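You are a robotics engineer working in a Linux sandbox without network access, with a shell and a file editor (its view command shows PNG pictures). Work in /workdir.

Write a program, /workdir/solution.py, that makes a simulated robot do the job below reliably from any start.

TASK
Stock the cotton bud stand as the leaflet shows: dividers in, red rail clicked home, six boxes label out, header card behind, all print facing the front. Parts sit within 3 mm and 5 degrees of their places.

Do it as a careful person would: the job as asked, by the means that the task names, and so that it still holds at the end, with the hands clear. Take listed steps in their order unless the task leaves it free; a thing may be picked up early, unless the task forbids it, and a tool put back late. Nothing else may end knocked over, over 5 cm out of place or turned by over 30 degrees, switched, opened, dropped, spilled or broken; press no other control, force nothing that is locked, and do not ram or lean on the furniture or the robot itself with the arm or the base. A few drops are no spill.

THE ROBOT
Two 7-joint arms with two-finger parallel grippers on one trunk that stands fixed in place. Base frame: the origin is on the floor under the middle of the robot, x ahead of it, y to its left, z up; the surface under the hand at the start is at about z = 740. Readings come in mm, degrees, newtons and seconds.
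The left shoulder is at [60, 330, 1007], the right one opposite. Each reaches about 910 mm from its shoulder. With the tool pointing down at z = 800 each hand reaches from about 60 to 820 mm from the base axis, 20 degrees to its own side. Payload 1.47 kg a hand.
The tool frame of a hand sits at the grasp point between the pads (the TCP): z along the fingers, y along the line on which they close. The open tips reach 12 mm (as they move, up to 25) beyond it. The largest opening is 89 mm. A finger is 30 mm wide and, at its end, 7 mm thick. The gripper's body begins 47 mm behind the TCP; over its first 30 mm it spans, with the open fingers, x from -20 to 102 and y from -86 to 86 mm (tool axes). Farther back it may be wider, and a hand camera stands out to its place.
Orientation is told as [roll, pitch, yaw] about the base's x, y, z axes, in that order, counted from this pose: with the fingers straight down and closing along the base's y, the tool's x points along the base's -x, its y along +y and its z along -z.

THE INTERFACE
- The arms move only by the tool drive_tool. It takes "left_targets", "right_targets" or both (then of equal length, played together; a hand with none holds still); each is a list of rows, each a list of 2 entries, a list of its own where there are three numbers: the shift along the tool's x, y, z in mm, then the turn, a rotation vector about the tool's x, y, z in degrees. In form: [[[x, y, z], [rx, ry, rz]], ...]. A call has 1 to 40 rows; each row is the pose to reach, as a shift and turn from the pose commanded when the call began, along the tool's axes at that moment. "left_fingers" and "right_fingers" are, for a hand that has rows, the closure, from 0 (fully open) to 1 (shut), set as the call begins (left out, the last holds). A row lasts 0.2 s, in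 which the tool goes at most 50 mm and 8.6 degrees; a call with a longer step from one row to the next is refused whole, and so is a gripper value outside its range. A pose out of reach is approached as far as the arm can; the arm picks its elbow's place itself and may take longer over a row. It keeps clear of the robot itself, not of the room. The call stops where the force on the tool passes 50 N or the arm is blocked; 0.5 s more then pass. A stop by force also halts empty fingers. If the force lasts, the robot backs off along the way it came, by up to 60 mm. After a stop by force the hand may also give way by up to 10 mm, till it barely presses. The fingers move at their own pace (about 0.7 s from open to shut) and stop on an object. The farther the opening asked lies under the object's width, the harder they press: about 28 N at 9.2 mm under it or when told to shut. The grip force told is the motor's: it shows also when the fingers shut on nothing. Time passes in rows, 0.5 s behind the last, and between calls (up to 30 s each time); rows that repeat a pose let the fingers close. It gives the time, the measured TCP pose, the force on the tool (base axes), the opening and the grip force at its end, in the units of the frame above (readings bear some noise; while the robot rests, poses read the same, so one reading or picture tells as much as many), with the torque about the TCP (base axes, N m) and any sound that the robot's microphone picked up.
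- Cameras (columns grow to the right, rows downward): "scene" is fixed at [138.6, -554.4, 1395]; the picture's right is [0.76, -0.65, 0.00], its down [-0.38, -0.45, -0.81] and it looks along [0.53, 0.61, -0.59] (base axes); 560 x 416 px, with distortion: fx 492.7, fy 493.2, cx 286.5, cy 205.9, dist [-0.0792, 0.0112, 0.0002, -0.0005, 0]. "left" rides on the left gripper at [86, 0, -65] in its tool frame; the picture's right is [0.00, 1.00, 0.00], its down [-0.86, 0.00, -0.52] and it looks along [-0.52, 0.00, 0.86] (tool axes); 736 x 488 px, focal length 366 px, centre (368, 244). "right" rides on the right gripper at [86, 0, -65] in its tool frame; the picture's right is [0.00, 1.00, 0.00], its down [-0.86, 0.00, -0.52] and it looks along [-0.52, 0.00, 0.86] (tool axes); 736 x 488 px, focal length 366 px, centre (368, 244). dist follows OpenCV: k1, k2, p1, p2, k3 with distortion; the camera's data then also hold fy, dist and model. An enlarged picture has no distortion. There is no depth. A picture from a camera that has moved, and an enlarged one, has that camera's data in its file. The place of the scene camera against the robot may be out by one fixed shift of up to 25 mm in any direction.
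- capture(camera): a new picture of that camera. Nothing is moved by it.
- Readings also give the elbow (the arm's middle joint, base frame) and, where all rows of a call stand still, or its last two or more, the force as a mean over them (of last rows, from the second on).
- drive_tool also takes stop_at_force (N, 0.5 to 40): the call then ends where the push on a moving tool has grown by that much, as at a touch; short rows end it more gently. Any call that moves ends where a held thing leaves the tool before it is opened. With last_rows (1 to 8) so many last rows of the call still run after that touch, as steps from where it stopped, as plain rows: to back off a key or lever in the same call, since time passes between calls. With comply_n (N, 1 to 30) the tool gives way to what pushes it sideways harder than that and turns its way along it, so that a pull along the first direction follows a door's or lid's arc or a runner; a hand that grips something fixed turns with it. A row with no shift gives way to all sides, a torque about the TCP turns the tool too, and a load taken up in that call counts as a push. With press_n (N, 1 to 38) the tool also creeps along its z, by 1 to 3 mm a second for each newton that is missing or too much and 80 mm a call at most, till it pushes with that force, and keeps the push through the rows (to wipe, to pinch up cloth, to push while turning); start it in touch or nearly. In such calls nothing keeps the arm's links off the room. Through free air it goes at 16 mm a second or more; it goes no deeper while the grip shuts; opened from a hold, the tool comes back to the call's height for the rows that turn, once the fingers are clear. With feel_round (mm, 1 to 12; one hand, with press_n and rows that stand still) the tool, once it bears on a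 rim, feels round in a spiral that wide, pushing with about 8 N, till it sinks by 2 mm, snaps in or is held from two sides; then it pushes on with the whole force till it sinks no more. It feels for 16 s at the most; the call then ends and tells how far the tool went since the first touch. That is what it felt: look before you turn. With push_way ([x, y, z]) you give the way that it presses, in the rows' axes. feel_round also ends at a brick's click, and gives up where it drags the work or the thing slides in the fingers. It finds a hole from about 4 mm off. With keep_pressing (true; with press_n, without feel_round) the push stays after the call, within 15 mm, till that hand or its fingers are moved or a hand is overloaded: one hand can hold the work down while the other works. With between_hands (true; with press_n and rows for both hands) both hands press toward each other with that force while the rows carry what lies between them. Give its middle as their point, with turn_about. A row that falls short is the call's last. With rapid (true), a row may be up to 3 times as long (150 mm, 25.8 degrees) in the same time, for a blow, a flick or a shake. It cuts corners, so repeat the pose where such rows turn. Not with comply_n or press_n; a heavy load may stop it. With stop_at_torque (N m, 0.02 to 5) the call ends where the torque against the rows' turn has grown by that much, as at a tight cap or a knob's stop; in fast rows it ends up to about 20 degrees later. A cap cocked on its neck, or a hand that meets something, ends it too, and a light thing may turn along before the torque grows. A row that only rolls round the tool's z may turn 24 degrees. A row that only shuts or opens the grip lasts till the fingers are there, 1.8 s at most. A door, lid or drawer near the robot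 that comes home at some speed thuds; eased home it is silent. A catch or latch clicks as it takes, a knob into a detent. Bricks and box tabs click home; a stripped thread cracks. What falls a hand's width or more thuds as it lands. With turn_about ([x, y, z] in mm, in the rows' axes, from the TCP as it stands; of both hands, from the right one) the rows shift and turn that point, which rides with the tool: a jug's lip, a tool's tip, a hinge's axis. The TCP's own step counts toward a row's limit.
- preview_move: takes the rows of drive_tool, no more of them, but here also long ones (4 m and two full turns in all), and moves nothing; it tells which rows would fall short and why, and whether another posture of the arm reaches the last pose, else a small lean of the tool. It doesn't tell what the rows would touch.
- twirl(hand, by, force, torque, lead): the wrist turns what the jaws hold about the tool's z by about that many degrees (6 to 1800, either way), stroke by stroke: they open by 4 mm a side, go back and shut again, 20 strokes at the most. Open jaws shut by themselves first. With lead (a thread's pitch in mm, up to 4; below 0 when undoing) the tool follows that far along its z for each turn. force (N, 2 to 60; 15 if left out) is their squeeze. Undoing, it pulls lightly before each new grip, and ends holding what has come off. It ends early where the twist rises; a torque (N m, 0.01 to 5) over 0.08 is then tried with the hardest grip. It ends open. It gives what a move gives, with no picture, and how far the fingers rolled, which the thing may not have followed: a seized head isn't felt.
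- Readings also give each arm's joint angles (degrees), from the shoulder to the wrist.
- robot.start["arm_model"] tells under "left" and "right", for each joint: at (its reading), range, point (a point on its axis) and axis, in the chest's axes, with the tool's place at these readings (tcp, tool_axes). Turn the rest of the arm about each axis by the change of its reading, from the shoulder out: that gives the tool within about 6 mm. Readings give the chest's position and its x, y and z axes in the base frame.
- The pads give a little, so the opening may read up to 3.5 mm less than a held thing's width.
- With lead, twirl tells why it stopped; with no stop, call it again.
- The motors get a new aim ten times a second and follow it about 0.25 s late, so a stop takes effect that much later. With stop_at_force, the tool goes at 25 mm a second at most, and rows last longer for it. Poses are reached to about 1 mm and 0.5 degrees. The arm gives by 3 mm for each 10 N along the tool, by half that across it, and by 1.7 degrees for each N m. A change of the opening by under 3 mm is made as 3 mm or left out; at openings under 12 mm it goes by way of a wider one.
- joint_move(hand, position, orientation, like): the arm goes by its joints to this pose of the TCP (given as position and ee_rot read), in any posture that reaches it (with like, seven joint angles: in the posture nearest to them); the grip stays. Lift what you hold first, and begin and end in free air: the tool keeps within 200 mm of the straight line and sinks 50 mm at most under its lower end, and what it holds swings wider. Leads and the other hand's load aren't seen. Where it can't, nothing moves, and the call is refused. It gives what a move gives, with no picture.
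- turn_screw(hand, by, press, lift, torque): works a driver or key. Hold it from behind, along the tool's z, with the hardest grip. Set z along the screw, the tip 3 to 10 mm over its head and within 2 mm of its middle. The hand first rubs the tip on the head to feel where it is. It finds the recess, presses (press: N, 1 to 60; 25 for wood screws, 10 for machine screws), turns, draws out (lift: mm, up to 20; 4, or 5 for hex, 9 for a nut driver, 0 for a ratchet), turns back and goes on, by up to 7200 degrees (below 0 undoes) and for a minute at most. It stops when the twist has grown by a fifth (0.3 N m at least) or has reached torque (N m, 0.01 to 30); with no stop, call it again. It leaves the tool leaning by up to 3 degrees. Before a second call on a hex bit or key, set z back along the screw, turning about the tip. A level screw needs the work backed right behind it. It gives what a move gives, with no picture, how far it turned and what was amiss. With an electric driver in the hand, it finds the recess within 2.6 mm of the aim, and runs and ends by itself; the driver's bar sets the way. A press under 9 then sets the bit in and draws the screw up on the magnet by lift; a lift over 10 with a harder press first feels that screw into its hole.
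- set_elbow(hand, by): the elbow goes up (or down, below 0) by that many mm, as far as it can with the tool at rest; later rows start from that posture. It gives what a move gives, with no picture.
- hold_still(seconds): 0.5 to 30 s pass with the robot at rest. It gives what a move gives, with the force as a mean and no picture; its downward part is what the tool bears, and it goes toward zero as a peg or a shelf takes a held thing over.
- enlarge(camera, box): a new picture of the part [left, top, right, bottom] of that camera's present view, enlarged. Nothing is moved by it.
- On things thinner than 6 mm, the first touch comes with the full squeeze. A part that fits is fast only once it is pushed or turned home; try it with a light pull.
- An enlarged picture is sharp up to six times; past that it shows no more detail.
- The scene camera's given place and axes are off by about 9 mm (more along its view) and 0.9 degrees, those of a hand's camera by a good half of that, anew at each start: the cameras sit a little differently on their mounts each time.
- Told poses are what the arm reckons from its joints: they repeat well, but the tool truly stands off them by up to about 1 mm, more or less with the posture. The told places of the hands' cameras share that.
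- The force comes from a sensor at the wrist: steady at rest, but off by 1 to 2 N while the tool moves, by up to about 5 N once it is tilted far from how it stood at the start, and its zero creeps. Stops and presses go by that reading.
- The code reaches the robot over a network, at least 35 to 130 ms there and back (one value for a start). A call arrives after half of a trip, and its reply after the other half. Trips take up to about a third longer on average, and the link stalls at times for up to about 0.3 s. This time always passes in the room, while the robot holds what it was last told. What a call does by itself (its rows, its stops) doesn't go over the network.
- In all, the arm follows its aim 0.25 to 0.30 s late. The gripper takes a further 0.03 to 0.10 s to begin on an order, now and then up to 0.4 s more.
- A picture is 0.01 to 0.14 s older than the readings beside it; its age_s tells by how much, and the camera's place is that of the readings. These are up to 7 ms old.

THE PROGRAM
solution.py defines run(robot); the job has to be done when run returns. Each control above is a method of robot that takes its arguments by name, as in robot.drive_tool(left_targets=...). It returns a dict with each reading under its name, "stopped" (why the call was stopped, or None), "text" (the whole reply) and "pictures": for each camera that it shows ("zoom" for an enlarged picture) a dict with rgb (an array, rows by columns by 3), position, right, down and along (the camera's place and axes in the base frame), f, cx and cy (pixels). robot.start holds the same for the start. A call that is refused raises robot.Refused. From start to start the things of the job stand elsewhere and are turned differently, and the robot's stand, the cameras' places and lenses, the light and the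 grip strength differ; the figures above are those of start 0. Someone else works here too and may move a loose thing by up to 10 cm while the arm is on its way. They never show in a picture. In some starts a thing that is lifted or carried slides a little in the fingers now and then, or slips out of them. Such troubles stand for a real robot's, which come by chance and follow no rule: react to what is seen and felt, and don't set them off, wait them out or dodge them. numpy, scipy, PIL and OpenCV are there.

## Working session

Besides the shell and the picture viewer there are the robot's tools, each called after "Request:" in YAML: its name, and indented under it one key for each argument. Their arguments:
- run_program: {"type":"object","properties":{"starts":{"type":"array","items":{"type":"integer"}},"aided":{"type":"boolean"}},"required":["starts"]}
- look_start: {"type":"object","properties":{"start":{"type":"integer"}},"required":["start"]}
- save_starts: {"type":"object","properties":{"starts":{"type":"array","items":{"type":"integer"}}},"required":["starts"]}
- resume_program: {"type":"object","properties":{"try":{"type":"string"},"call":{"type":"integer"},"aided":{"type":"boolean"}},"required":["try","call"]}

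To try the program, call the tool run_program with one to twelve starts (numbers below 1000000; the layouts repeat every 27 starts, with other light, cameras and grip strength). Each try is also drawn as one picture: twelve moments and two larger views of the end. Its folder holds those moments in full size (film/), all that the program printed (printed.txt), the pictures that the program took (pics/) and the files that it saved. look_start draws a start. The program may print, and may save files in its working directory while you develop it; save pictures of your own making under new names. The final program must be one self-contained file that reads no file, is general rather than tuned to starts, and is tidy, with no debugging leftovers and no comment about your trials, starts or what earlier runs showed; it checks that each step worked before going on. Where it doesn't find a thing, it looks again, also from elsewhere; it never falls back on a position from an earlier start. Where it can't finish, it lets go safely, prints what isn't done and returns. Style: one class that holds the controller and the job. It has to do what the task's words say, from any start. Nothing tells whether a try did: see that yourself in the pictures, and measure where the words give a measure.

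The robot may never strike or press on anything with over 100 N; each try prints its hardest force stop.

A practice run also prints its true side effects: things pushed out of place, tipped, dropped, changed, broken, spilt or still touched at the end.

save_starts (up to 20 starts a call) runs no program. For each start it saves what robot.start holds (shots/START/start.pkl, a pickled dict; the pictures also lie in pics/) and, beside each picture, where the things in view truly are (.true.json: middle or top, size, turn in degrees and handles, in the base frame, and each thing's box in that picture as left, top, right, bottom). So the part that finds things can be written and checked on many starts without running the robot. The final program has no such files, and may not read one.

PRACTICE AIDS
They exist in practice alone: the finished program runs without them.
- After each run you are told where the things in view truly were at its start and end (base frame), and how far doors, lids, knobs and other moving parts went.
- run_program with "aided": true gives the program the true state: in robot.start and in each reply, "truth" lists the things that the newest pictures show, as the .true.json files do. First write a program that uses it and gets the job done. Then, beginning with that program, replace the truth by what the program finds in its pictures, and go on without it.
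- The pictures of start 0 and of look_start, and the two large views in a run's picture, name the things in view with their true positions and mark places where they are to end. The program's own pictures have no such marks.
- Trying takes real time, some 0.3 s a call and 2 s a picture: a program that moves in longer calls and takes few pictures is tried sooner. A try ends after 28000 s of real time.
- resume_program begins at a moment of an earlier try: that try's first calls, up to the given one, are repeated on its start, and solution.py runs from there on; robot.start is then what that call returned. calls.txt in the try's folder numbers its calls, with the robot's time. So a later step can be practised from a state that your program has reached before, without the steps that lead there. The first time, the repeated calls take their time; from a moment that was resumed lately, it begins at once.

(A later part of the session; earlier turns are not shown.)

```bash
cd /workdir; cat src/a_shapes.py
```

```text
"""Stocks the cotton bud stand: dividers, price rail, six boxes, header card.

Things are found by fitting models of their edges to the hand cameras' pictures; the stand serves
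to calibrate those cameras. Grasps and paths are planned against a model of everything in view.
While one hand puts a part in, the other one watches it from the side.

Poses are 4 x 4 matrices in mm. A thing's own frame lies in the middle of its underside, with x
along its length, y toward its back and z up.
"""
import heapq
from functools import lru_cache
from itertools import combinations, islice, product
from types import SimpleNamespace as Record

import cv2
import numpy as np
from scipy import ndimage
from scipy.spatial import ConvexHull
from scipy.spatial.transform import Rotation

X, Y, Z = np.eye(3)
HANDS = ('left', 'right')
OTHER = {'left': 'right', 'right': 'left'}
SIDE = {'left': 1, 'right': -1}
TABLE = 740.0
TOOL_DOWN = np.diag([-1.0, 1.0, -1.0])
FULL_OPENING = 88.7
WRIST_REACH = 641.0

# Heights and ledges in the stand's frame.
LOW_FLOOR, HIGH_FLOOR, RIB = 18.0, 66.0, 6.0
DIVIDER_SEAT, RAIL_SEAT, CARD_SEAT = 6.0, 6.0, 36.0
LANE = 115.0
GROOVE_Y, CARD_Y = -70.3, 71.3
REST_SLOT = 20.0
LIFT = {'divider': 32, 'rail': 20, 'box': 14, 'card': 32}

# How far a fit may move a camera (mm, degrees), or a thing that may lie anyhow.
FIXED, LOOSE = (1e-3, 1e-3), (1.0, 0.15)
FREE = np.full(6, 4.0)

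# Ways in which the colour falls across an edge, from its inside to its outside.
GREY = np.array([1, 1, 1]) / 3
DARK = -GREY
YELLOW = np.array([0.4, 0.4, -0.8])
RED = np.array([1.0, -1.0, 0.0])
WOOD = np.array([0.9, 0.0, -0.9])
ANY = np.zeros(3)


def shift(x=0.0, y=0.0, z=0.0):
    pose = np.eye(4)
    pose[:3, 3] = x, y, z
    return pose


def turn(axis, degrees, about=(0.0, 0.0, 0.0)):
    pose = np.eye(4)
    pose[:3, :3] = cv2.Rodrigues(np.radians(degrees) * np.asarray(axis, float))[0]
    pose[:3, 3] = about - pose[:3, :3] @ about
    return pose


def frame(x_axis, y_axis, z_axis, origin):
    return np.vstack([np.column_stack([x_axis, y_axis, z_axis, origin]), [0, 0, 0, 1]])


def inv(pose):
    return np.linalg.inv(pose)


def carry(pose, points):
    return np.asarray(points) @ pose[:3, :3].T + pose[:3, 3]


def unit(vectors):
    return vectors / (np.linalg.norm(vectors, axis=-1, keepdims=True) + 1e-12)


def to_step(pose):
    """A pose as six numbers: its shift and its rotation vector in degrees."""
    return np.r_[pose[:3, 3], Rotation.from_matrix(pose[:3, :3]).as_rotvec(degrees=True)]


def from_step(step):
    return shift(*step[:3]) @ turn(step[3:], 1.0)


def gap(a, b):
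    """How far two poses lie apart, in mm and in degrees."""
    step = to_step(inv(a) @ b)
    return np.linalg.norm(step[:3]), np.linalg.norm(step[3:])


def between(a, b, mm, degrees):
    """Poses on the straight way from a to b, the last one being b."""
    step = to_step(inv(a) @ b)
    count = int(max(np.linalg.norm(step[:3]) / mm, np.linalg.norm(step[3:]) / degrees)) + 1
    return [a @ from_step(step * k / count) for k in range(1, count + 1)]


def levelled(pose):
    """The nearest pose that stands upright on the table."""
    return shift(*pose[:2, 3], TABLE) @ turn(Z, np.degrees(np.arctan2(pose[1, 0], pose[0, 0])))


def upright(pose):
    """The pose of a plate that no longer leans to either face."""
    return pose @ turn(X, -np.degrees(np.arctan2(pose[2, 1], pose[2, 2])))


def moved(thing, move=np.eye(4), **changes):
    """A copy of a thing, or of any record with a pose."""
    return Record(**{**vars(thing), 'pose': move @ thing.pose, **changes})


def centre(thing):
    return carry(thing.pose, thing.model.middle)


def block(xs, ys, zs):
    return np.array(list(product(xs, ys, zs)), float)


def grid(span, step):
    steps = np.arange(-round(span / step), round(span / step) + 1) * step
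    return np.array(list(product(steps, steps)), float)


def bulk(bodies, spacing):
    """Convex bodies, given by their corners, as eight planes each and as points along their edges."""
    solids, rims = [], []
    for corners in bodies:
        planes = ConvexHull(corners).equations
        planes = planes[np.unique(planes.round(3) + 0.0, axis=0, return_index=True)[1]]
        solids.append(np.resize(planes, (8, 4)))
        on = np.abs(corners @ planes[:, :3].T + planes[:, 3]) < 1e-3
        for (a, on_a), (b, on_b) in combinations(zip(corners, on), 2):
            if (on_a & on_b).sum() > 1:
                rims.append(np.linspace(a, b, int(np.linalg.norm(b - a) / spacing) + 2))
    return Record(solids=np.array(solids), rims=np.unique(np.vstack(rims).round(2), axis=0))


def joined(placed):
    """One bulk of several, each given with its pose."""
    return Record(solids=np.vstack([each.solids @ inv(pose) for each, pose in placed]),
                  rims=np.vstack([carry(pose, each.rims) for each, pose in placed]))


def solids_of(things):
    return np.vstack([np.zeros((0, 8, 4))] + [thing.model.solids @ inv(thing.pose) for thing in things])


def distance(points, solids):
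    """How far each point at least lies from the nearest solid; below zero inside it."""
    planes = solids.transpose(2, 1, 0).reshape(4, -1).astype(np.float32)
    heights = points.reshape(-1, 3).astype(np.float32) @ planes[:3] + planes[3]
    return heights.reshape(len(heights), 8, -1).max(1).min(1).reshape(points.shape[:-1])


def clearance(mover, poses, around, enough=10.0):
    """How near a bulk comes to another one in these poses, where that is less than enough."""
    placed = np.vstack([carry(pose, mover.rims) for pose in poses])
    low, high = placed.min(0) - enough, placed.max(0) + enough
    normals = around.solids[..., :3]
    apart = (normals @ (low + high) - np.abs(normals) @ (high - low)) / 2 + around.solids[..., 3]
    solids = around.solids[apart.max(1) < 0]
    rims = around.rims[((around.rims > low) & (around.rims < high)).all(1)]
    least = min(distance(placed, solids).min(), enough) if len(solids) else enough
    if len(rims) and least > 0:
        least = min(least, distance(np.vstack([carry(inv(pose), rims) for pose in poses]), mover.solids).min())
    return least


def hidden(points, eye, solids):
    """Which points a solid hides from the eye."""
    planes = solids.transpose(1, 0, 2).reshape(-1, 4)
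    start = (planes[:, :3] @ points.T + planes[:, 3:] + 0.3).astype(np.float32)
    rate = (planes[:, :3] @ eye + planes[:, 3] + 0.3).astype(np.float32)[:, None] - start
    crossing = -start / np.where(np.abs(rate) < 1e-6, 1e-6, rate)
    enters = np.where(rate < 0, crossing, 0).reshape(8, len(solids), len(points)).max(0)
    leaves = np.where(rate < 0, 1, crossing).reshape(8, len(solids), len(points)).min(0)
    return (np.maximum(enters, 0) < np.minimum(leaves, 1)).any(0)


def edge(a, b, outward, colour=GREY, sides=(ANY, ANY), ridge=False):
    """A line on a thing: a step in colour, or a ridge; sides are the normals of the faces that meet in it."""
    return Record(a=np.array(a, float), b=np.array(b, float), outward=outward, colour=colour,
                  sides=sides, ridge=ridge)


def shape(bodies, edges, spacing, **more):
    """A kind of thing: its convex bodies, and points along the edges that a picture shows."""
    owners, points = [], []
    for line in edges:
        count = max(1, round(np.linalg.norm(line.b - line.a) / spacing))
        owners += [line] * count
        points += [line.a + (line.b - line.a) * (k + 0.5) / count for k in range(count)]
    columns = {name: np.array([getattr(line, name) for line in owners])
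               for name in ('outward', 'colour', 'sides', 'ridge')}
    return Record(corners=bodies[0], middle=bodies[0].mean(0), points=np.array(points),
                  along=unit(np.array([e.b - e.a for e in owners])),
                  **vars(bulk(bodies, 6)), **columns, **more)


def plate(outline, thickness, colour, spacing, **more):
    """A shape that has this outline in x and z, given counterclockwise, all through its y."""
    ring = np.array([[x, 0, z] for x, z in outline], float)
    normals = unit(np.cross(Y, np.roll(ring, -1, 0) - ring))
    half, edges = Y * thickness / 2, []
    for a, b, normal, before in zip(ring, np.roll(ring, -1, 0), normals, np.roll(normals, 1, 0)):
        edges.append(edge(a - half, a + half, normal + before, colour, (normal, before)))
        for s in (1, -1):
            edges.append(edge(a + s * half, b + s * half, normal + s * Y, colour, (normal, s * Y)))
    return shape([np.vstack([ring - half, ring + half])], edges, spacing, thickness=thickness, **more)


def slab(length, thickness, height, colour, spacing, **more):
    outline = [(-length / 2, 0), (length / 2, 0), (length / 2, height), (-length / 2, height)]
    return plate(outline, thickness, colour, spacing, **more)


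def stand_shape():
    low, high = LOW_FLOOR, HIGH_FLOOR
    bodies = [block((-174.5, 174.5), (-80.5, 80.5), (0, low)),
              block((-174.5, 174.5), (-1.4, 80.5), (0, high))]
    edges = [edge((-169, -73.9, low), (169, -73.9, low), Y),
             edge((-169, -80.5, low), (169, -80.5, low), -Y),
             edge((-99, 69.1, high), (99, 69.1, high), Y),
             edge((-99, 73.55, high), (99, 73.55, high), -Y),
             edge((-169, 80.5, high), (169, 80.5, high), Y)]
    for s in (1, -1):
        for x, outward in ((55.0 * s, s * X), (60.05 * s, -s * X)):
            edges += [edge((x, -65, low), (x, -22, low), outward),
                      edge((x, -1.4, low + 3), (x, -1.4, high - 3), outward),
                      edge((x, 3, high), (x, 47, high), outward),
                      edge((x, 53, high), (x, 61, high), outward)]
        edges += [edge((56.5 * s, 62.3, high), (58.5 * s, 62.3, high), -Y),
                  edge((100.5 * s, 70.5, high), (100.5 * s, 72.2, high), -s * X)]
        for front, back, top in ((-80.5, -1.4, low + 14), (-1.4, 80.5, high + 14)):
            bodies.append(block((170.7 * s, 174.5 * s), (front, back), (0, top)))
            for x, outward in ((174.5 * s, s * X), (170.7 * s, -s * X)):
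                edges.append(edge((x, front + 1, top), (x, back - 2, top), outward))
    for lane in (-LANE, 0, LANE):
        edges.append(edge((lane - 53, -66.65, low), (lane + 53, -66.65, low), -Y))
        for y, top in ((-18.75, low + RIB), (-0.15, high + RIB), (49.9, high + RIB)):
            for s in (1, -1):
                edges.append(edge((lane - 45, y + 1.3 * s, top), (lane + 45, y + 1.3 * s, top), s * Y))
    for y, top in ((-18.75, low + RIB), (-0.15, high + RIB), (49.9, high + RIB)):
        bodies.append(block((-170, 170), (y - 1.2, y + 1.2), (0, top)))
    return shape(bodies, edges, 6)


def box_shape():
    """A box is clear; it is known by its lid's rim, sticker and tabs, and by its labels."""
    top, edges = 76.0, []
    for s in (1, -1):
        edges += [edge((-50, 21 * s, top), (50, 21 * s, top), s * Y, ridge=True),
                  edge((45 * s, -6, top), (45 * s, 6, top), -s * X),
                  edge((53.5 * s, -6, 66.5), (53.5 * s, 6, 66.5), Z, DARK, ridge=True),
                  edge((53.5 * s, -6, 57.5), (53.5 * s, 6, 57.5), -Z),
                  edge((53.5 * s, -19, 0), (53.5 * s, 19, 0), s * X - Z, ANY)]
        for t in (1, -1):
            edges += [edge((53 * s, 9 * t, top), (53 * s, 19 * t, top), s * X, ridge=True),
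                      edge((46 * s, 7 * t, top), (51 * s, 7 * t, top), t * Y),
                      edge((53.3 * s, 21.3 * t, 20), (53.3 * s, 21.3 * t, 62), s * X + t * Y, ANY, (s * X, t * Y))]
    for y, left, right, low, high in ((-21.5, -52, -24, 15, 63.5), (21.5, -43.6, -12.3, 29.4, 46.3)):
        edges += [edge((left + 2, y, z), (right - 2, y, z), way * Z, DARK) for z, way in ((low, -1), (high, 1))]
        edges += [edge((x, y, low + 2), (x, y, high - 2), way * X, DARK) for x, way in ((left, -1), (right, 1))]
    angles = np.linspace(0, 2 * np.pi, 41)
    oval = np.column_stack([20 + 20.05 * np.cos(angles), 13.05 * np.sin(angles), 0 * angles + top])
    edges += [edge(a, b, unit(np.cross(b - a, Z)), YELLOW) for a, b in zip(oval, oval[1:])]
    return shape([block((-53.5, 53.5), (-21.5, 21.5), (0, top))], edges, 3.5, thickness=43.0)


def leaflet_shape():
    corners = np.array([(-210, -96.5, 0), (210, -96.5, 0), (210, 38, 265), (-210, 38, 265)], float)
    edges = [edge(a, b, unit(a + b - 2 * corners.mean(0)))
             for a, b in zip(corners, np.roll(corners, -1, 0))]
    return shape([np.vstack([corners, corners[:2] * (1, -1, 1)])], edges, 12)


SHAPES = {
    'stand': stand_shape(),
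    'box': box_shape(),
    'leaflet': leaflet_shape(),
    'divider': plate([(-63.5, 0), (63.5, 0), (63.5, 105), (10, 105), (-63.5, 50)], 4, ANY, 4),
    'rail': slab(338, 6, 32, RED, 6),
    'card': slab(200, 4, 190, DARK, 7),
    'divider rest': slab(150, 50, 30, WOOD, 6),
    'rail rest': slab(360, 40, 14, WOOD, 10),
    'card rest': slab(220, 75, 30, WOOD, 8),
}
FOREARM = bulk([block((-55, 405), (-55, 55), (-55, 55))], 25)


def stocked(parts):
    """The shape of the stand with parts in it, each given by its shape and its pose in the stand."""
    placed = [(SHAPES['stand'], np.eye(4))] + parts
    whole = {**vars(SHAPES['stand']), **vars(joined(placed))}
    whole['points'] = np.vstack([carry(pose, each.points) for each, pose in placed])
    for name in ('outward', 'along', 'sides'):
        whole[name] = np.concatenate([getattr(each, name) @ pose[:3, :3].T for each, pose in placed])
    for name in ('colour', 'ridge'):
        whole[name] = np.concatenate([getattr(each, name) for each, _ in placed])
    return Record(**whole)


def fingertip(opening):
    """How far the tips reach beyond the TCP."""
    return np.sqrt(55.0 ** 2 - (opening / 2 - 8.5) ** 2) - 30


@lru_cache(None)
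def gripper(opening):
    """The hand's bulk in the tool frame, fingers first."""
    pad, tip = opening / 2, fingertip(opening)
    swing = np.arcsin((pad - 8.5) / 55) + np.radians(26.5)
    knuckle = 35 + 56 * np.sin(swing), 56 * np.cos(swing) - 91
    fingers = []
    for half, profile in (
            (15, [(pad, tip), (pad + 7, tip), (pad + 7, tip - 10), (pad, tip - 10)]),
            (15, [(pad, tip - 10), (pad + 14, tip - 10), (pad + 14, tip - 42), (pad, tip - 42)]),
            (15, [(pad, tip - 42), (pad + 14, tip - 42), (pad + 33, tip - 57), (pad + 33, tip - 66),
                  (pad, tip - 66)]),
            (7, [(pad + 33, tip - 57), knuckle, (50, -95), (pad, tip - 66)])):
        for s in (1, -1):
            fingers.append(np.array([(x, y * s, z) for x in (-half, half) for y, z in profile]))
    body = [np.vstack([block((-22, 22), (-52, 52), [-47]), block((-38, 38), (-52, 52), (-95, -160))]),
            np.vstack([block((70, 110), (-15, 15), (-58, -102)), block([35], (-15, 15), (-112, -138))]),
            block((-58, -35), (-25, 25), (-82, -122)),
            block((-42, 42), (-42, 42), (-160, -280))]
    return bulk(fingers + body, 16)


@lru_cache(None)
def grasps(kind, anyhow=False):
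    """Ways to pinch a part: the tool's pose in the part's frame, the width held, and a cost.

    The fingers take the faces and come from above. Anyhow, they come from all sides, and they may
    also take the upper and the lower edge; the divider's edges only near its low end.
    """
    model, found = SHAPES[kind], []
    middle, size = model.rims.mean(0) * (1, 0, 1), np.ptp(model.corners, axis=0).max()
    rims = bulk([model.corners], 1).rims
    pad = block(np.arange(-13.5, 14, 3), [0], np.arange(-37, 0, 2))
    tilts = np.array([8, 15, 22, 30, 40, 50, 60, 65, 70, 75, 80, 90])
    tilts = np.arange(0, 360, 15) if anyhow else np.r_[0, tilts, -tilts]
    edgewise = turn(Y, -18.4 * (kind == 'divider')) @ turn(X, 90)
    for closing, tilt, across in product([np.eye(4), edgewise][:1 + anyhow], tilts, np.arange(-12, 13)):
        axes = closing @ turn(Y, tilt) @ frame(*TOOL_DOWN, 0 * X)
        ray = middle + across * size / 24 * axes[:3, 0] + np.outer(np.arange(-220, 220, 0.25), axes[:3, 2])
        inside = ray[distance(ray, model.solids) <= 0]
        depths = (10, 12, 15, 18, 26, 34, 42) + (model.thickness - 0.5,) * (closing is edgewise)
        for entry, depth in product(inside[:1], depths):
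            tips = shift(*entry) @ axes @ shift(z=depth)
            touched = pad[distance(carry(tips, pad), model.solids) <= 0]
            own = carry(inv(tips), rims)
            held = own[(np.abs(own[:, 0]) < 15) & (own[:, 2] < 0), 1]
            if len(touched) < (20 if closing is edgewise else 28) or not len(held) or np.ptp(held) > 80:
                continue
            width = round(np.ptp(held))
            lever = np.linalg.norm((carry(tips, touched.mean(0)) - middle) * (1, anyhow, anyhow))
            cost = lever / np.sqrt(touched.var(0).sum()) / 4 + 45 / len(touched) + 20 / depth
            for spin in (0, 180):
                tool = tips @ shift(0, (held.max() + held.min()) / 2, -fingertip(width)) @ turn(Z, spin)
                found.append(Record(tool=tool, depth=depth, width=width, cost=cost))
    return found
```

```bash
cd /workdir; cat src/b_motion.py
```

```text
class Stocker:
    """Drives both arms, keeps a model of the table, and does the job."""

    def __init__(self, robot):
        self.robot = robot
        self.state = robot.start
        chest = frame(*np.array(self.state['chest axes']), self.state['chest position'])
        self.arms, self.mount = {}, {}
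        for hand in HANDS:
            model, picture = self.state['arm_model'][hand], self.state['pictures'][hand]
            self.arms[hand] = Record(
                at=np.radians(model['at']), limits=np.radians(model['range']) + np.radians([7, -7]),
                points=carry(chest, model['point']), axes=unit(model['axis'] @ chest[:3, :3].T),
                tool=chest @ frame(*np.array(model['tool_axes']), model['tcp']))
            camera = frame(picture['right'], picture['down'], picture['along'], picture['position'])
            self.mount[hand] = inv(self.tool(hand)) @ from_step(to_step(camera))
        self.aimed = {hand: self.tool(hand) for hand in HANDS}
        self.white, self.calibrated, self.things = {}, [], {}
        self.fences = [block((280, 1200), (-1200, 1200), (TABLE, TABLE + 210)),
                       block((800, 1200), (-1200, 1200), (TABLE, TABLE + 280))]
        self.slots = self.places()
        self.held = None

    # ---- The robot ----

    def tool(self, hand):
        turned = Rotation.from_euler('xyz', self.state[hand + '_ee_rot'], degrees=True).as_matrix()
        return frame(*(turned @ TOOL_DOWN).T, self.state[hand + '_position'])

    def joints(self, hand):
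        return np.radians(self.state[hand + '_joint angles'])

    def opening(self, hand):
        return int(np.clip(round(self.state[hand + '_grip_width']), 0, 88))

    def force(self, hand):
        return np.array(self.state[hand + '_wrist_force'])

    def holds(self, hand):
        return self.held is not None and self.held.hand == hand

    def call(self, control, goals=None, **arguments):
        """Uses a control, notes what each hand was last told, and notices when the held part is gone."""
        self.state = getattr(self.robot, control)(**arguments)
        for hand, goal in (goals or {}).items():
            self.aimed[hand] = self.tool(hand) if self.state['stopped'] else goal
        if self.held:
            hand, part, grasp = self.held.hand, self.held.part, self.held.grasp
            part.pose = self.tool(hand) @ inv(grasp.tool)
            if ('left the tool' in (self.state['stopped'] or '')
                    or self.state[hand + '_grip_width'] < grasp.width * 0.6):
                self.held, part.lost = None, True
                raise RuntimeError(f'the {part.name} slipped out of the fingers')

    def settle(self, seconds=0.5):
        self.call('hold_still', seconds=seconds)

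    def play(self, hand, way, touch=None, opening=None):
        """Goes through poses, one a row; tells whether it got to the last one unstopped."""
        more = {'stop_at_force': touch} if touch else {}
        if opening is not None:
            more[hand + '_fingers'] = float(np.clip(1 - opening / FULL_OPENING, 0, 1))
        for first in range(0, len(way), 40):
            poses = way[first:first + 40]
            rows = [to_step(inv(self.aimed[hand]) @ pose).reshape(2, 3).tolist() for pose in poses]
            self.call('drive_tool', {hand: poses[-1]}, **{hand + '_targets': rows}, **more)
            if self.state['stopped']:
                return False
        return True

    def drive(self, hand, goal, pace=25.0, touch=None, opening=None):
        """Goes straight to a pose, at pace mm a row; tells whether it got there unstopped."""
        return self.play(hand, between(self.aimed[hand], goal, pace, min(pace / 2, 7.0)), touch, opening)

    def move(self, hand, goal, pace=25.0, touch=None, opening=None):
        """Goes straight to a pose through free air."""
        self.arrive(hand, goal, self.drive(hand, goal, pace, touch, opening))

    def arrive(self, hand, goal, unstopped):
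        mm, degrees = gap(self.tool(hand), goal)
        if not unstopped or mm > 5 or degrees > 2.5:
            raise RuntimeError(f'the {hand} hand did not get through')

    def trim(self, hand, goal, point):
        """Makes up for what the arm has missed of a pose, as it shows at a point of the tool frame."""
        for _ in range(4):
            miss = carry(goal, point) - carry(self.tool(hand), point)
            if np.linalg.norm(miss[:2]) < 0.12:
                break
            self.drive(hand, shift(*miss[:2]) @ self.aimed[hand])

    def fingers(self, hand, opening):
        self.play(hand, [self.aimed[hand]] * 3, opening=opening)

    # ---- Kinematics ----

    def forward(self, hand, joints):
        """The tool's pose, and a point on and the direction of each joint's axis."""
        arm, pose, points, axes = self.arms[hand], np.eye(4), [], []
        for point, axis, angle in zip(arm.points, arm.axes, np.degrees(joints - arm.at)):
            points.append(carry(pose, point))
            axes.append(pose[:3, :3] @ axis)
            pose = pose @ turn(axis, angle, point)
        return pose @ arm.tool, np.array(points), np.array(axes)

    def solve(self, hand, goal, joints, ease=0):
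        """Joint angles for a pose, or None; the first ease steps also raise the elbow."""
        for step in range(ease + 20):
            tool, points, axes = self.forward(hand, joints)
            twist = cv2.Rodrigues(goal[:3, :3] @ tool[:3, :3].T)[0].ravel()
            error = np.r_[(goal[:3, 3] - tool[:3, 3]) / 300, twist]
            if step >= ease and np.linalg.norm(error) < 5e-4:
                return joints
            jacobian = np.vstack([np.cross(axes, tool[:3, 3] - points).T / 300, axes.T])
            pull = -joints * Z[[0, 0, 2, 0, 0, 0, 0]] * (step < ease)
            change = pull + jacobian.T @ np.linalg.solve(
                jacobian @ jacobian.T + 2e-4 * np.eye(6), error - jacobian @ pull)
            change *= min(1, 0.5 / (np.abs(change).max() + 1e-9))
            joints = np.clip(joints + change, *self.arms[hand].limits.T)
        return None

    def postures(self, hand, goal):
        """Joint angles that reach a pose with the elbow up and the wrist not flipped over."""
        arm = self.arms[hand]
        wrist = carry(goal, (0, 0, -247)) - arm.points[0]
        for forearm, extra in product(np.radians([0, 70, -70]), (0, 2 * np.pi)):
            seed = np.array([np.arctan2(wrist[1], wrist[0]) * arm.axes[0, 2], 0.2, 0, 1.6, forearm, 1.0, 0])
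            spin = inv(self.forward(hand, seed)[0]) @ goal
            seed[6] = np.arctan2(spin[0, 1] - spin[1, 0], spin[0, 0] + spin[1, 1])
            if extra and abs(seed[6]) < 2.2:
                continue
            seed[6] -= extra * np.sign(seed[6])
            joints = self.solve(hand, goal, seed, ease=10)
            if joints is not None and abs(joints[2]) < 0.7 and abs(joints[4]) < 2.0 and abs(joints[6]) < 2.8:
                yield joints

    def stretch(self, hand, tools):
        """The least distance from shoulder to wrist that these poses ask for."""
        tools = np.asarray(tools)
        flange = tools[..., :3, 3] - 247 * tools[..., :3, 2] - self.arms[hand].points[0]
        along = (flange * tools[..., :3, 2]).sum(-1)
        return np.hypot(along, np.sqrt(np.abs((flange ** 2).sum(-1) - along ** 2)) - 76)

    # ---- Room to move ----

    def obstacles(self, hand, *but, arm=True):
        """All that a hand must keep clear of, but for the named things and what it holds."""
        but += (self.held.part.name,) if self.holds(hand) else ()
        placed = [(thing.model, thing.pose) for thing in self.things.values()
                  if thing.name not in but and not thing.lost]
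        placed.append((bulk([block((290, 1500), (-1500, 1500), (0, TABLE))] + self.fences, 1e4), np.eye(4)))
        if arm:
            other = OTHER[hand]
            joints = self.forward(other, self.joints(other))[1]
            along = unit(joints[4] - joints[3])
            across = unit(np.cross(along, X + Y / 3 + Z / 7))
            placed += [(FOREARM, frame(along, across, np.cross(along, across), joints[3])),
                       (gripper(self.opening(other)), self.tool(other))]
        return joined(placed)

    def arm_clear(self, hand, joints, around):
        points = self.forward(hand, joints)[1]
        return distance(np.linspace(points[3], points[4], 8), around.solids).min() > 62

    def follow(self, hand, joints, tools, around):
        """The joint angles at the end of straight moves through these poses, or None."""
        for a, b in zip(tools, tools[1:]):
            for pose in between(a, b, 70, 12):
                joints = self.solve(hand, pose, joints)
                if joints is None or not self.arm_clear(hand, joints, around):
                    return None
        return joints

    def posture_for(self, hand, tools, around):
        """Joint angles at the first pose from which the arm gets through the others, or None."""
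        for joints in self.postures(hand, tools[0]):
            if self.arm_clear(hand, joints, around) and self.follow(hand, joints, tools, around) is not None:
                return joints
        return None

    def traveller(self, hand):
        """A hand as it is about to set out: its pose, its posture, and its bulk with that of its load."""
        load = [(self.held.part.model, inv(self.held.grasp.tool))] if self.holds(hand) else []
        return Record(hand=hand, pose=self.tool(hand), joints=self.joints(hand), loaded=bool(load),
                      bulk=joined([(gripper(self.opening(hand)), np.eye(4))] + load))

    def sweep(self, hand, first, last, loaded=False):
        """The tool's poses between two postures; a load goes straight, and turns about the vertical."""
        shares = np.linspace(0, 1, int(np.abs(last - first).max() / 0.06) + 2)
        tools = [self.forward(hand, first + share * (last - first))[0] for share in shares]
        if not loaded:
            return tools
        spin = sum(to_step(b @ inv(a))[5] for a, b in zip(tools, tools[1:]))
        tilt, way = to_step(inv(turn(Z, spin) @ tools[0]) @ tools[-1])[3:], (tools[-1] - tools[0])[:3, 3]
        shares = np.linspace(0, 1, int(max(np.linalg.norm(way) / 20, (abs(spin) + np.linalg.norm(tilt)) / 6)) + 2)
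        return [shift(*way * t) @ turn(Z, spin * t, tools[0][:3, 3]) @ tools[0] @ turn(tilt, t) for t in shares]

    def exits(self, hand, pose, mover, around):
        """Ways from a pose out into free air that need no turning, the cheapest first."""
        along = unit(np.cross(pose[:3, 1], Z) + 1e-3 * pose[:3, 2] * (1, 1, 0))
        axes = np.array([30 * along, 30 * np.cross(Z, along), 16 * Z])
        least = min(clearance(mover, [pose], around) - 1.5, 8)
        queue, done, ends = [(0.0, (0, 0, 0), None, [pose, pose])], set(), []
        while queue and queue[0][0] < 420:
            cost, cell, _, way = heapq.heappop(queue)
            if cell in done or cost and self.stretch(hand, way[-1]) > WRIST_REACH:
                continue
            room = clearance(mover, between(*way[-2:], 12, 5), around, 20)
            if room < least:
                continue
            done.add(cell)
            end = way[-1][:3, 3]
            if (all(np.linalg.norm(end - other) > 12 + cost / 4 for other in ends)
                    and clearance(mover, way[-1:], around, 20) >= 20):
                ends.append(end)
                yield Record(cost=cost, way=way, least=least, end=end, joints=None, tried=False)
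            for step in product((0, 1, -1), (0, 1, -1), (0, 1, 2)):
                onward = tuple(np.add(cell, step))
                if onward not in done:
                    price = np.linalg.norm(step @ axes) * (1 + (20 - room) / 25)
                    heapq.heappush(queue, (cost + price, onward, cell, way + [shift(*onward @ axes) @ pose]))

    def open_up(self, hand, exit_, joints, mover, around):
        """Straightens a way out, and tells whether the arm can follow it."""
        if not exit_.tried:
            way, rest = exit_.way[:1], exit_.way[2:]
            while rest:
                far = next(k for k in range(len(rest) - 1, -1, -1) if k == 0 or clearance(
                    mover, between(way[-1], rest[k], 12, 5), around) >= exit_.least)
                way, rest = way + [rest[far]], rest[far + 1:]
            exit_.way, exit_.joints, exit_.tried = way, self.follow(hand, joints, way, around), True
        return exit_.joints is not None

    def route(self, traveller, goal, posture, around):
        """A way to a pose: out into free air, across, and in again; or None."""
        hand, mover = traveller.hand, traveller.bulk
        sources = [self.exits(hand, pose, mover, around) for pose in (traveller.pose, goal)]
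        outs, ins, refused = [], [], set()
        for number in (1, 5, 15, 45):
            for known, source in zip((outs, ins), sources):
                known += islice(source, number - len(known))
            pairs = sorted(product(outs, ins), key=lambda pair: (
                pair[0].cost + pair[1].cost + 0.7 * np.linalg.norm(pair[0].end - pair[1].end)))
            for out, into in pairs:
                if ((id(out), id(into)) in refused or not self.open_up(hand, out, traveller.joints, mover, around)
                        or not self.open_up(hand, into, posture, mover, around)):
                    continue
                refused.add((id(out), id(into)))
                tools = self.sweep(hand, out.joints, into.joints, traveller.loaded)
                order = np.argsort((np.arange(len(tools)) + 2) % 5, kind='stable')
                if any(clearance(mover, [tools[i]], around, 17) < 17 for i in order):
                    continue
                if (self.follow(hand, out.joints, tools, around) is not None if traveller.loaded else all(
                        self.arm_clear(hand, joints, around) for joints in np.linspace(out.joints, into.joints, 12))):
                    return Record(out=out, into=into, tools=tools)
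        return None

    def travel(self, hand, goal, posture):
        """Takes a hand and its load to a pose, by way of its home where there is no direct route."""
        if max(gap(self.tool(hand), goal)) < 2:
            return
        around = self.obstacles(hand)
        route = self.route(self.traveller(hand), goal, posture, around)
        if route is None:
            self.pass_along(hand, self.route(self.traveller(hand), *self.home(hand), around))
            route = self.route(self.traveller(hand), goal, posture, around)
        self.pass_along(hand, route)

    def pass_along(self, hand, route):
        if route is None:
            raise RuntimeError(f'the {hand} hand has no free route')
        for pose in route.out.way[1:]:
            self.move(hand, pose, pace=12)
        first, last, end = route.out.joints, route.into.joints, route.into.way[-1]
        if self.holds(hand):
            self.arrive(hand, end, self.play(hand, route.tools[1:-1] + [end]))
        else:
            turns = np.abs(last - first) * (1, 1, 1, 1, 1, 1, 0.4)
            for joints in np.linspace(first, last, int(turns.max()) + 2)[1:]:
                self.swing(hand, end if np.allclose(joints, last) else self.forward(hand, joints)[0], joints)
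        for pose in route.into.way[-2::-1]:
            self.move(hand, pose, pace=12)

    def swing(self, hand, pose, joints):
        """Goes to a pose by the joints, or in rows along the same way where that is refused."""
        angles = Rotation.from_matrix(pose[:3, :3] @ TOOL_DOWN).as_euler('xyz', degrees=True)
        try:
            self.call('joint_move', {hand: pose}, hand=hand, position=pose[:3, 3].tolist(),
                      orientation=angles.tolist(), like=np.degrees(joints).tolist())
        except self.robot.Refused:
            tools = [self.aimed[hand]] + self.sweep(hand, self.joints(hand), joints)[1:-1] + [pose]
            self.play(hand, [step for a, b in zip(tools, tools[1:]) for step in between(a, b, 45, 8)])
        self.arrive(hand, pose, not self.state['stopped'])

    def home(self, hand):
        pose = shift(400, 330 * SIDE[hand], TABLE + 420) @ turn(Z, 180) @ frame(*TOOL_DOWN, 0 * X)
        return pose, next(self.postures(hand, pose))

    def aim(self, hand, target, eye, spin=0):
        """Brings a hand's camera near to eye, looking at target, its wrist spun by about so much."""
        around, mover, options = self.obstacles(hand), self.traveller(hand).bulk, []
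        toward = unit((self.arms[hand].points[0] - target) * (1, 1, 0))
        for nearer, higher, extra in product((0, 50, 100, 160, 230), (0, 50, 110, 180), (0, 20, -20, 45, -45, 80, -80)):
            place = eye + nearer * toward + higher * Z
            along = unit(target - place)
            right = unit(np.cross(along, Z - toward))
            camera = frame(right, np.cross(along, right), along, place) @ turn(Z, spin + extra)
            options.append((nearer + higher + abs(extra) * 1.5, camera @ turn(X, -5) @ inv(self.mount[hand])))
        for _, pose in sorted(options, key=lambda option: option[0]):
            if self.stretch(hand, pose) < WRIST_REACH - 10 and clearance(mover, [pose], around, 35) >= 35:
                posture = self.posture_for(hand, [pose], around)
                if posture is not None:
                    return self.travel(hand, pose, posture)
        raise RuntimeError(f'the {hand} camera has no place to look from')
```

```bash
cd /workdir; cat src/c_vision.py src/d_finding.py
```

```text
    # ---- Pictures ----

    def picture(self, hand, focus=None):
        """A view from a hand at rest, enlarged around the focus points if there are any."""
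        tool = self.tool(hand)
        if focus is None:
            shot = self.robot.capture(camera=hand)['pictures'][hand]
        else:
            lens = self.robot.start['pictures'][hand]
            plain = Record(camera=tool @ self.mount[hand], f=lens['f'], centre=(lens['cx'], lens['cy']))
            pixels, size = self.project(plain, focus)[0], np.array(lens['rgb'].shape[1::-1])
            half = size / 2 * np.clip((np.ptp(pixels, axis=0) / size).max() * 1.1, 0.2, 1)
            middle = np.clip((pixels.min(0) + pixels.max(0)) / 2, half, size - half)
            box = np.r_[middle - half, middle + half].round().astype(int).tolist()
            shot = self.robot.enlarge(camera=hand, box=box)['pictures']['zoom']
        white = self.white.setdefault(hand, np.median(shot['rgb'].reshape(-1, 3), axis=0) + 1)
        other = OTHER[hand]
        hands = [gripper(self.opening(hand)).solids[:9] @ inv(tool),
                 gripper(self.opening(other)).solids @ inv(self.tool(other))]
        return Record(hand=hand, tool=tool, camera=tool @ self.mount[hand], f=shot['f'],
                      centre=np.array([shot['cx'], shot['cy']]) - 0.5,
                      image=(shot['rgb'] / white).astype(np.float32),
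                      hands=np.vstack(hands) - (0, 0, 0, 2.0), maps={})

    def look(self, hand, target, eye, spin=0):
        self.aim(hand, np.asarray(target, float), np.asarray(eye, float), spin)
        self.settle()
        return self.picture(hand)

    @staticmethod
    def project(view, points):
        """The pixels of points, and their depths."""
        seen = (points - view.camera[:3, 3]) @ view.camera[:3, :3]
        depth = np.maximum(seen[..., 2], 1)
        return seen[..., :2] / depth[..., None] * view.f + view.centre, depth

    @staticmethod
    def framed(view, pixels, border=4):
        return ((pixels > border) & (pixels < np.array(view.image.shape[1::-1]) - border - 1)).all(-1)

    def screens(self, group):
        """The solids of all known things that are not in a group."""
        names = [thing.name for thing in group]
        return solids_of(thing for thing in self.things.values() if not thing.lost and thing.name not in names)

    def sight(self, thing, view, solids, stride=1):
        """The edge points of a thing that no solid hides, and how each should look in the view.

        Where both faces of an edge show, the one that looks more upward is the brighter one; but
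        not on a dark thing.
        """
        model, eye, axes = thing.model, view.camera[:3, 3], thing.pose[:3, :3]
        local, sides, colour = model.points[::stride], model.sides[::stride], model.colour[::stride]
        crease = ((sides * (carry(inv(thing.pose), eye) - local)[:, None]).sum(2) > 0).all(1)
        across = sides[:, 1] - sides[:, 0]
        fall = np.sign((-across @ axes[2]).round(1)) * (colour != DARK).any(1)
        outward = np.where(crease[:, None], across * fall[:, None], model.outward[::stride])
        points = carry(thing.pose, local)
        (pixels, along, across), (depth, _, _) = self.project(view, points + 0.1 * np.array(
            [0 * local, model.along[::stride], outward]) @ axes.T)
        along, across, least = along - pixels, across - pixels, 0.015 * view.f / depth
        normal = unit(along[:, ::-1] * (-1, 1))
        facing = (normal * across).sum(1)
        keep = (depth > 20) & (np.linalg.norm(along, axis=1) > least) & (np.abs(facing) > least)
        keep[keep] = ~hidden(points[keep], eye, solids)
        return Record(local=local[keep], points=points[keep], pixels=pixels[keep],
                      normal=(normal * np.sign(facing)[:, None])[keep], ridge=model.ridge[::stride][keep],
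                      colour=np.where(crease[:, None], GREY, colour)[keep])

    def match(self, view, seen, reach):
        """Looks for each edge point within reach pixels across its edge: offsets and strengths."""
        steps = np.arange(-reach - 3, reach + 3.1, 0.5)
        across = seen.pixels[:, None] + seen.normal[:, None] * steps[:, None]
        along = seen.normal[:, None, ::-1] * (-1, 1)
        profile = np.mean([cv2.remap(view.image, (across + k * along).astype(np.float32), None,
                                     cv2.INTER_CUBIC, borderMode=cv2.BORDER_REPLICATE)
                           for k in (-1.5, 0, 1.5)], axis=0)
        slope = -2 * ndimage.gaussian_filter1d(profile, 1.4, axis=1, order=1, mode='nearest')
        bend = -5 * ndimage.gaussian_filter1d(profile, 1.8, axis=1, order=2, mode='nearest')
        signed = (np.where(seen.ridge[:, None, None], bend, slope) * seen.colour[:, None]).sum(2)
        response = np.where(seen.colour.any(1)[:, None], signed, np.sqrt((slope ** 2).mean(2)))
        response /= 0.3 + 0.7 * profile.mean((1, 2))[:, None]
        before, here, after = response[:, 4:-6], response[:, 5:-5], response[:, 6:-4]
        steps = steps[5:-5]
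        peaks = np.where((here >= before) & (here > after) & (here > 0), here, 0)
        best = np.argmax(np.sqrt(peaks) * np.exp(-0.5 * (steps / reach) ** 2), axis=1)
        a, b, c, strength = (v[np.arange(len(best)), best] for v in (before, here, after, peaks))
        offset = steps[best] + np.clip(0.25 * (a - c) / np.minimum(a - 2 * b + c, -1e-6), -0.5, 0.5)
        return offset, strength

    def fit(self, things, views, reaches=(5, 3, 2, 2), loose=None, hints=None):
        """Moves things, and a little the cameras, till the things' edges lie on those in the views.

        Each thing comes with its slack: the spread of six small steps about its pivot. Loose is
        the same for each camera. With hints, one for each view of how the things seem moved in it,
        a step common to all cameras is sought too. Gives the views with their cameras moved. Each
        thing's score is then the share of its visible edge points that were found.
        """
        loose = [(0.3, 0.06)] * len(views) if loose is None else loose
        spread = np.concatenate([thing.slack for thing in things] + [np.repeat(s, 3) for s in loose]
                                + [np.repeat((8, 1) if hints else (1e-4, 1e-4), 3)])
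        steps = np.zeros((len(things) + len(views) + 1, 6))
        origins, cameras = [thing.pose @ shift(*thing.pivot) for thing in things], [v.camera for v in views]
        views = [Record(**vars(view)) for view in views]
        for view, step, hint in zip(views, steps[len(things):], hints or ()):
            step[:] = to_step(inv(hint @ view.camera) @ view.camera)
            view.camera = inv(hint) @ view.camera
        others = self.screens(things)
        for reach in reaches:
            solids = np.vstack([others, solids_of(things)])
            pairs = []
            for (i, thing), (j, view) in product(enumerate(things), enumerate(views)):
                seen = self.sight(thing, view, np.vstack([solids, view.hands]))
                inside = self.framed(view, seen.pixels)
                if inside.any():
                    seen = Record(**{key: value[inside] for key, value in vars(seen).items()})
                    offset, strength = self.match(view, seen, reach)
                    pairs.append(Record(i=i, j=j, seen=seen, strength=strength,
                                        goal=seen.pixels + seen.normal * offset[:, None]))
            for _ in range(3):
                normal, right = np.diag(spread ** -2.0), -steps.ravel() / spread ** 2
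                for pair in pairs:
                    thing, view = things[pair.i], views[pair.j]
                    point = carry(inv(view.camera) @ thing.pose, pair.seen.local)
                    flat, n = point[:, :2] / point[:, 2:], pair.seen.normal
                    pair.miss = ((pair.goal - view.centre - flat * view.f) * n).sum(1)
                    pair.leeway = np.maximum(0.45 * view.f / point[:, 2], 1)
                    pull = np.column_stack([n, -(flat * n).sum(1)]) * view.f / point[:, 2:]
                    own = pull @ view.camera[:3, :3].T @ thing.pose[:3, :3]
                    rows = np.zeros((len(n), len(steps), 6))
                    rows[:, pair.i] = np.c_[own, np.radians(np.cross(pair.seen.local - thing.pivot, own))]
                    rows[:, -1] = rows[:, len(things) + pair.j] = -np.c_[pull, np.radians(np.cross(point, pull))]
                    rows = rows.reshape(len(n), -1)
                    weight = np.clip(pair.strength / 0.08 - 0.2, 0, 1) / (1 + (pair.miss * 4 / reach) ** 2)
                    normal += rows.T @ (rows * weight[:, None])
                    right += rows.T @ (pair.miss * weight)
                steps += np.linalg.solve(normal, right).reshape(-1, 6)
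                for thing, origin, step in zip(things, origins, steps):
                    thing.pose = origin @ from_step(step) @ shift(*-thing.pivot)
                for view, camera, step in zip(views, cameras, steps[len(things):]):
                    view.common = from_step(steps[-1])
                    view.camera = camera @ view.common @ from_step(step)
        for i, thing in enumerate(things):
            found = [(p.strength > 0.02) & (np.abs(p.miss) < p.leeway) for p in pairs if p.i == i]
            thing.count = sum(map(len, found))
            thing.score = sum(map(np.sum, found)) / (thing.count + 5)
        return views

    @staticmethod
    def edge_maps(view, colour, blur):
        """For twelve directions, how near each pixel lies to an edge of that colour and direction, up to 120."""
        key = tuple(colour), blur
        if key not in view.maps:
            smooth = cv2.GaussianBlur(view.image, (0, 0), 0.8)
            light = 0.3 + 0.7 * cv2.blur(smooth.mean(2), (7, 7))
            channel = smooth @ (colour if np.any(colour) else GREY).astype(np.float32)
            du, dv = (cv2.Sobel(channel, -1, *order) / -8 / light for order in ((1, 0), (0, 1)))
            maps = []
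            for angle in np.radians(np.arange(12) * 30):
                c, s = float(np.cos(angle)), float(np.sin(angle))
                facing = du * c + dv * s
                strength = (facing if np.any(colour) else np.abs(facing)) - np.abs(du * s - dv * c)
                strength = np.clip(strength / 0.05 - 0.1, 0, 1)
                strength = cv2.dilate(strength, np.ones((2 * (blur // 2) + 1,) * 2, np.uint8))
                strength = cv2.GaussianBlur(strength, (0, 0), blur * 0.5)
                maps.append(strength - 0.7 * cv2.blur(strength, (8 * blur + 9,) * 2))
            view.maps[key] = (np.array(maps) * 120).round().astype(np.int8)
        return view.maps[key]

    def scan(self, things, views, plane, places, angles, step, solids=np.zeros((0, 8, 4))):
        """Tries things as one group at many places and angles in a plane.

        Gives, for the best angles at the best places, a score and the move that brings them there.
        """
        found, middle = [], places.mean(0)
        offsets = (places - middle) @ plane[:3, :2].T
        for angle in angles:
            group = [moved(thing, plane @ shift(*middle) @ turn(Z, angle) @ inv(plane)) for thing in things]
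            blocking = np.vstack([solids_of(group), solids])
            total, inside, count = np.zeros(len(places)), np.zeros(len(places)), 0
            for thing, view in product(group, views):
                stride = round(np.sqrt(len(thing.model.points)) / 5)
                seen = self.sight(thing, view, np.vstack([blocking, view.hands]), stride)
                range_to = np.linalg.norm(carry(plane, (*middle, 0)) - view.camera[:3, 3])
                blur = min((1, 2, 3, 5, 8), key=lambda b: abs(b - 0.7 * step * view.f / range_to))
                x, y, z = (np.float32(carry(inv(view.camera), seen.points).T[..., None])
                           + np.float32((offsets @ view.camera[:3, :3]).T[:, None]))
                scale, (rows, columns) = np.float32(view.f) / np.maximum(z, 1), view.image.shape[:2]
                u, v = ((w * scale + np.float32(c + 0.5)).astype(np.int32) for w, c in zip((x, y), view.centre))
                framed = (u > 4) & (u < columns - 5) & (v > 4) & (v < rows - 5)
                way = np.round(np.degrees(np.arctan2(*seen.normal.T[::-1])) / 30).astype(np.int32) % 12
                cells = ((way[:, None] * rows + v) * columns + u) * framed
                for colour in set(map(tuple, seen.colour)):
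                    own = (seen.colour == colour).all(1)
                    total += (self.edge_maps(view, np.array(colour), blur).take(cells[own]) * framed[own]).sum(0)
                inside += framed.sum(0)
                count += len(way)
            scores = total / np.maximum(inside, 0.5 * count + 1)
            best = np.argmax(scores)
            found.append((scores[best], plane @ shift(*places[best]) @ turn(Z, angle) @ inv(plane)))
        scores = np.array([score for score, _ in found])
        peaks = scores == ndimage.maximum_filter1d(scores, 5, mode='nearest')
        return sorted((hit for hit, peak in zip(found, peaks) if peak), key=lambda hit: -hit[0])[:3]

    # ---- Finding things ----

    @staticmethod
    def thing(kind, pose=np.eye(4), name=None, rest=None):
        """A thing that stands on the table, or in a rest."""
        lean = 2.0 if kind in ('divider', 'card', 'rail') else 0.15
        return Record(name=name or kind, kind=kind, model=SHAPES[kind], pose=pose, rest=rest, lost=False,
                      astray=False, count=0, score=0.0, pivot=np.zeros(3),
                      slack=np.array([10, 10, 0.5, lean, 0.15, 5]))

    def group(self, thing):
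        """A thing, and with it the rest that it is or stands in, and what else stands in that."""
        rest = thing.rest or thing.name
        return [thing] + [other for other in self.things.values()
                          if other is not thing and rest in (other.name, other.rest)]

    def warm(self, view, points, within):
        """Which points lie, in the view, within so many mm of something wooden, red or yellow."""
        if 'warm' not in view.maps:
            red, _, blue = cv2.split(cv2.blur(view.image, (3, 3)))
            cool = (red - blue < 0.11 * (red + blue + 0.2)).astype(np.uint8)
            view.maps['warm'] = cv2.distanceTransform(cool, cv2.DIST_L2, 3)
        pixels, depth = self.project(view, points)
        framed = self.framed(view, pixels)
        u, v = (pixels * framed[:, None]).astype(int).T
        return framed & (view.maps['warm'][v, u] < within * view.f / depth)

    def search(self, group, views, area, yaws, mark=None, tries=12):
        """Finds copies of a group of things that stands at the origin, in an area of the table.

        A mark (height, mm) narrows the search to where warm colour shows that near the group's axis.
        """
        hits, plane = [], shift(z=TABLE)
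        group = [moved(thing, plane) for thing in group]
        for x, y in product(*(np.arange(low, high, 100) for low, high in area)):
            places = block(np.arange(x, x + 100, 4.0), np.arange(y, y + 100, 4.0), [TABLE + 40])
            aside = [(np.abs(self.project(v, places.mean(0))[0] / v.centre - 1).max(), i) for i, v in enumerate(views)]
            seeing = [views[i] for off, i in sorted(aside)[:2] if off < 1.1]
            if mark and seeing:
                places[:, 2] = TABLE + mark[0]
                places = places[np.any([self.warm(view, places, mark[1]) for view in seeing], axis=0)]
            if seeing and len(places):
                hits += self.scan(group, seeing, plane, places[:, :2], yaws, 4)
        for view in views:
            view.maps.clear()
        found = [[moved(thing, move) for thing in group] for _, move in sorted(hits, key=lambda hit: -hit[0])[:tries]]
        for copies in found:
            self.fit(copies, views, (6, 4, 3, 2, 2))
        return sorted(found, key=lambda copies: -sum(thing.score for thing in copies))

    def refine(self, group, views, span=9, twist=4, plane=None):
        """Copies of things that stand together, moved by up to span mm if the views show them better so."""
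        step = max(1.5, span / 25)
        hits = self.scan(group, views, levelled(group[0].pose) if plane is None else plane, grid(span, step),
                         np.linspace(-twist, twist, 9 if twist < 10 else 25), step, self.screens(group))
        results = []
        for move, bonus in [(np.eye(4), 0.04)] + [(move, 0) for _, move in hits[:2]]:
            copies = [moved(thing, move, slack=np.minimum(thing.slack, (1, 3, 3, 3, 3, 2))) for thing in group]
            self.fit(copies, views, (7, 5, 3, 2, 2))
            results.append((np.average([c.score for c in copies], weights=[c.count + 1 for c in copies]) + bonus, copies))
        return self.seat(max(results, key=lambda result: result[0])[1], views)

    def seat(self, group, views):
        """Fits once more the parts of a group that stand in a rest, now with their feet in its slots."""
        rests = {thing.name: thing for thing in group}
        parts = [thing for thing in group if thing.rest in rests]
        for part in parts:
            rest = rests[part.rest].pose
            own = inv(rest) @ part.pose
            slot = np.sign(own[1, 3]) * REST_SLOT * (part.rest == 'card rest')
            twist = np.degrees(np.arctan(own[1, 0] / own[0, 0]))
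            top = carry(part.pose, part.model.corners.max(0) * Z)
            part.pose = upright(rest @ shift(own[0, 3], slot, own[2, 3]) @ turn(Z, -twist) @ frame(*own[:3, :3].T, 0 * X))
            _, aside, high = carry(inv(part.pose), top)
            part.pose = part.pose @ turn(X, -np.degrees(np.arctan2(aside, high)))
            part.slack = part.slack * (1, 0, 1, 1, 1, 0) + (0, 0.2, 0, 0, 0, 0.1)
        if parts:
            self.fit(group, views, (3, 2, 2))
            for part in parts:
                part.slack = part.slack * (1, 0, 1, 1, 1, 0) + (0, 10, 0, 0, 0, 5)
        return group

    def calibrate(self, hand, views):
        """Corrects where a camera sits on its hand, from views of the stand; tells if that worked."""
        stand = self.thing('stand', levelled(self.things['stand'].pose))
        stand.slack[2] = 0.3
        hints = [self.scan([stand], [view], stand.pose, grid(28, 2), np.arange(-4, 4.1), 2)[0][1]
                 for view in views]
        correction = self.fit([stand], views, (7, 5, 3, 2, 2), hints=hints)[0].common
        if stand.score < 0.8:
            return False
        self.things['stand'] = stand
        self.mount[hand] = self.mount[hand] @ correction
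        return True

    def overview(self, round_):
        """Views of the whole table from both hands, from other places in each round."""
        views = []
        for hand, (ahead, aside, back) in product(HANDS, ((650, 190, (150, -60)), (640, 450, (80, 50)))):
            target = np.array([ahead, aside * SIDE[hand], TABLE])
            eye = target + (-back[0] - 70 * (round_ % 3), (60 * (round_ % 2) - back[1]) * SIDE[hand], 500)
            views.append(self.look(hand, target, eye))
        return views

    def find_stand(self, views):
        found = self.search([self.thing('stand')], views, ((500, 860), (-200, 300)), np.arange(-125, -54, 2.5), tries=4)
        if not found or found[0][0].score < 0.66:
            raise RuntimeError('the stand is not to be seen')
        self.things['stand'] = found[0][0]

    def calibrate_hands(self):
        middle = carry(self.things['stand'].pose, (0, 0, 40))
        for hand in HANDS:
            places = (-110, (-110, 60, 260)), (-35, (-40, -20, 290)), (35, (-160, 120, 230)), (110, (-80, 20, 270))
            if hand not in self.calibrated:
                views = [self.look(hand, middle, middle + np.multiply(eye, (1, SIDE[hand], 1)), spin)
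                         for spin, eye in places]
                if not self.calibrate(hand, views):
                    raise RuntimeError(f'the {hand} camera does not show the stand well')
                self.calibrated.append(hand)
                self.watch(hand)

    def watch(self, hand):
        """Puts a hand beside the stand, out of the other one's way, with the stand in its view."""
        middle = carry(self.things['stand'].pose, (0, 0, 50))
        self.aim(hand, middle, middle + (-230, 330 * SIDE[hand], 310), 180)
        if self.opening(hand) < 80:
            self.fingers(hand, FULL_OPENING)

    def find_parts(self, views):
        """Finds the leaflet, the rests and the parts."""
        def best(group, area, yaws, mark=None, tries=12):
            found = self.search(group, views, area, yaws, mark, tries)
            if not found or found[0][-1].score < 0.7:
                raise RuntimeError(f'the {group[-1].name} is not to be seen')
            self.things.update({thing.name: thing for thing in self.seat(found[0], views)})

        area, (x, y) = ((360, 960), (-560, 740)), self.things['stand'].pose[:2, 3]
        best([self.thing('leaflet')], ((x + 150, x + 350), (y - 50, y + 150)), np.arange(-110, -69, 4), tries=3)
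        boxes = []
        for box, in self.search([self.thing('box', shift(-20))], views, area, np.arange(0, 360, 12), (76, 4), 30):
            if box.score > 0.78 and distance(centre(box), solids_of(boxes + [self.things['stand']])) > 15:
                boxes.append(moved(box, name=f'box {len(boxes) + 1}'))
        if len(boxes) < 6:
            raise RuntimeError('not all boxes are to be seen')
        self.things.update({box.name: box for box in boxes[:6]})
        for kind, name, pose, yaws, mark in (
                ('rail', 'rail', shift(z=5), np.arange(-180, 0, 2), (20, 8)),
                ('card', 'card', shift(0, REST_SLOT, 6), np.arange(0, 360, 4), (30, 35)),
                ('divider', 'right divider', shift(z=6), np.arange(0, 360, 5), (30, 15))):
            best([self.thing(kind + ' rest'), self.thing(kind, pose, name, kind + ' rest')], area, yaws, mark)
        slot = self.things['card rest'].pose @ shift(0, -REST_SLOT, 6)
        copies = [self.refine([self.thing('divider', slot @ turn(Z, yaw), 'left divider', 'card rest')], views, 3, 1)[0]
                  for yaw in (0, 180)]
        self.things['left divider'] = max(copies, key=lambda copy: copy.score)
        left, right = self.things['card rest'].pose[1, 3] + 140, self.things['divider rest'].pose[1, 3] - 75
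        self.fences = [block((280, 1200), (left, 1200), (TABLE, TABLE + 140)),
                       block((280, 1200), (-1200, right), (TABLE, TABLE + 110))]

    def take_stock(self, round_):
        self.things = {}
        views = self.overview(round_)
        self.find_stand(views)
        self.calibrate_hands()
        for view in views:
            view.camera = view.tool @ self.mount[view.hand]
        self.find_parts(views)
```

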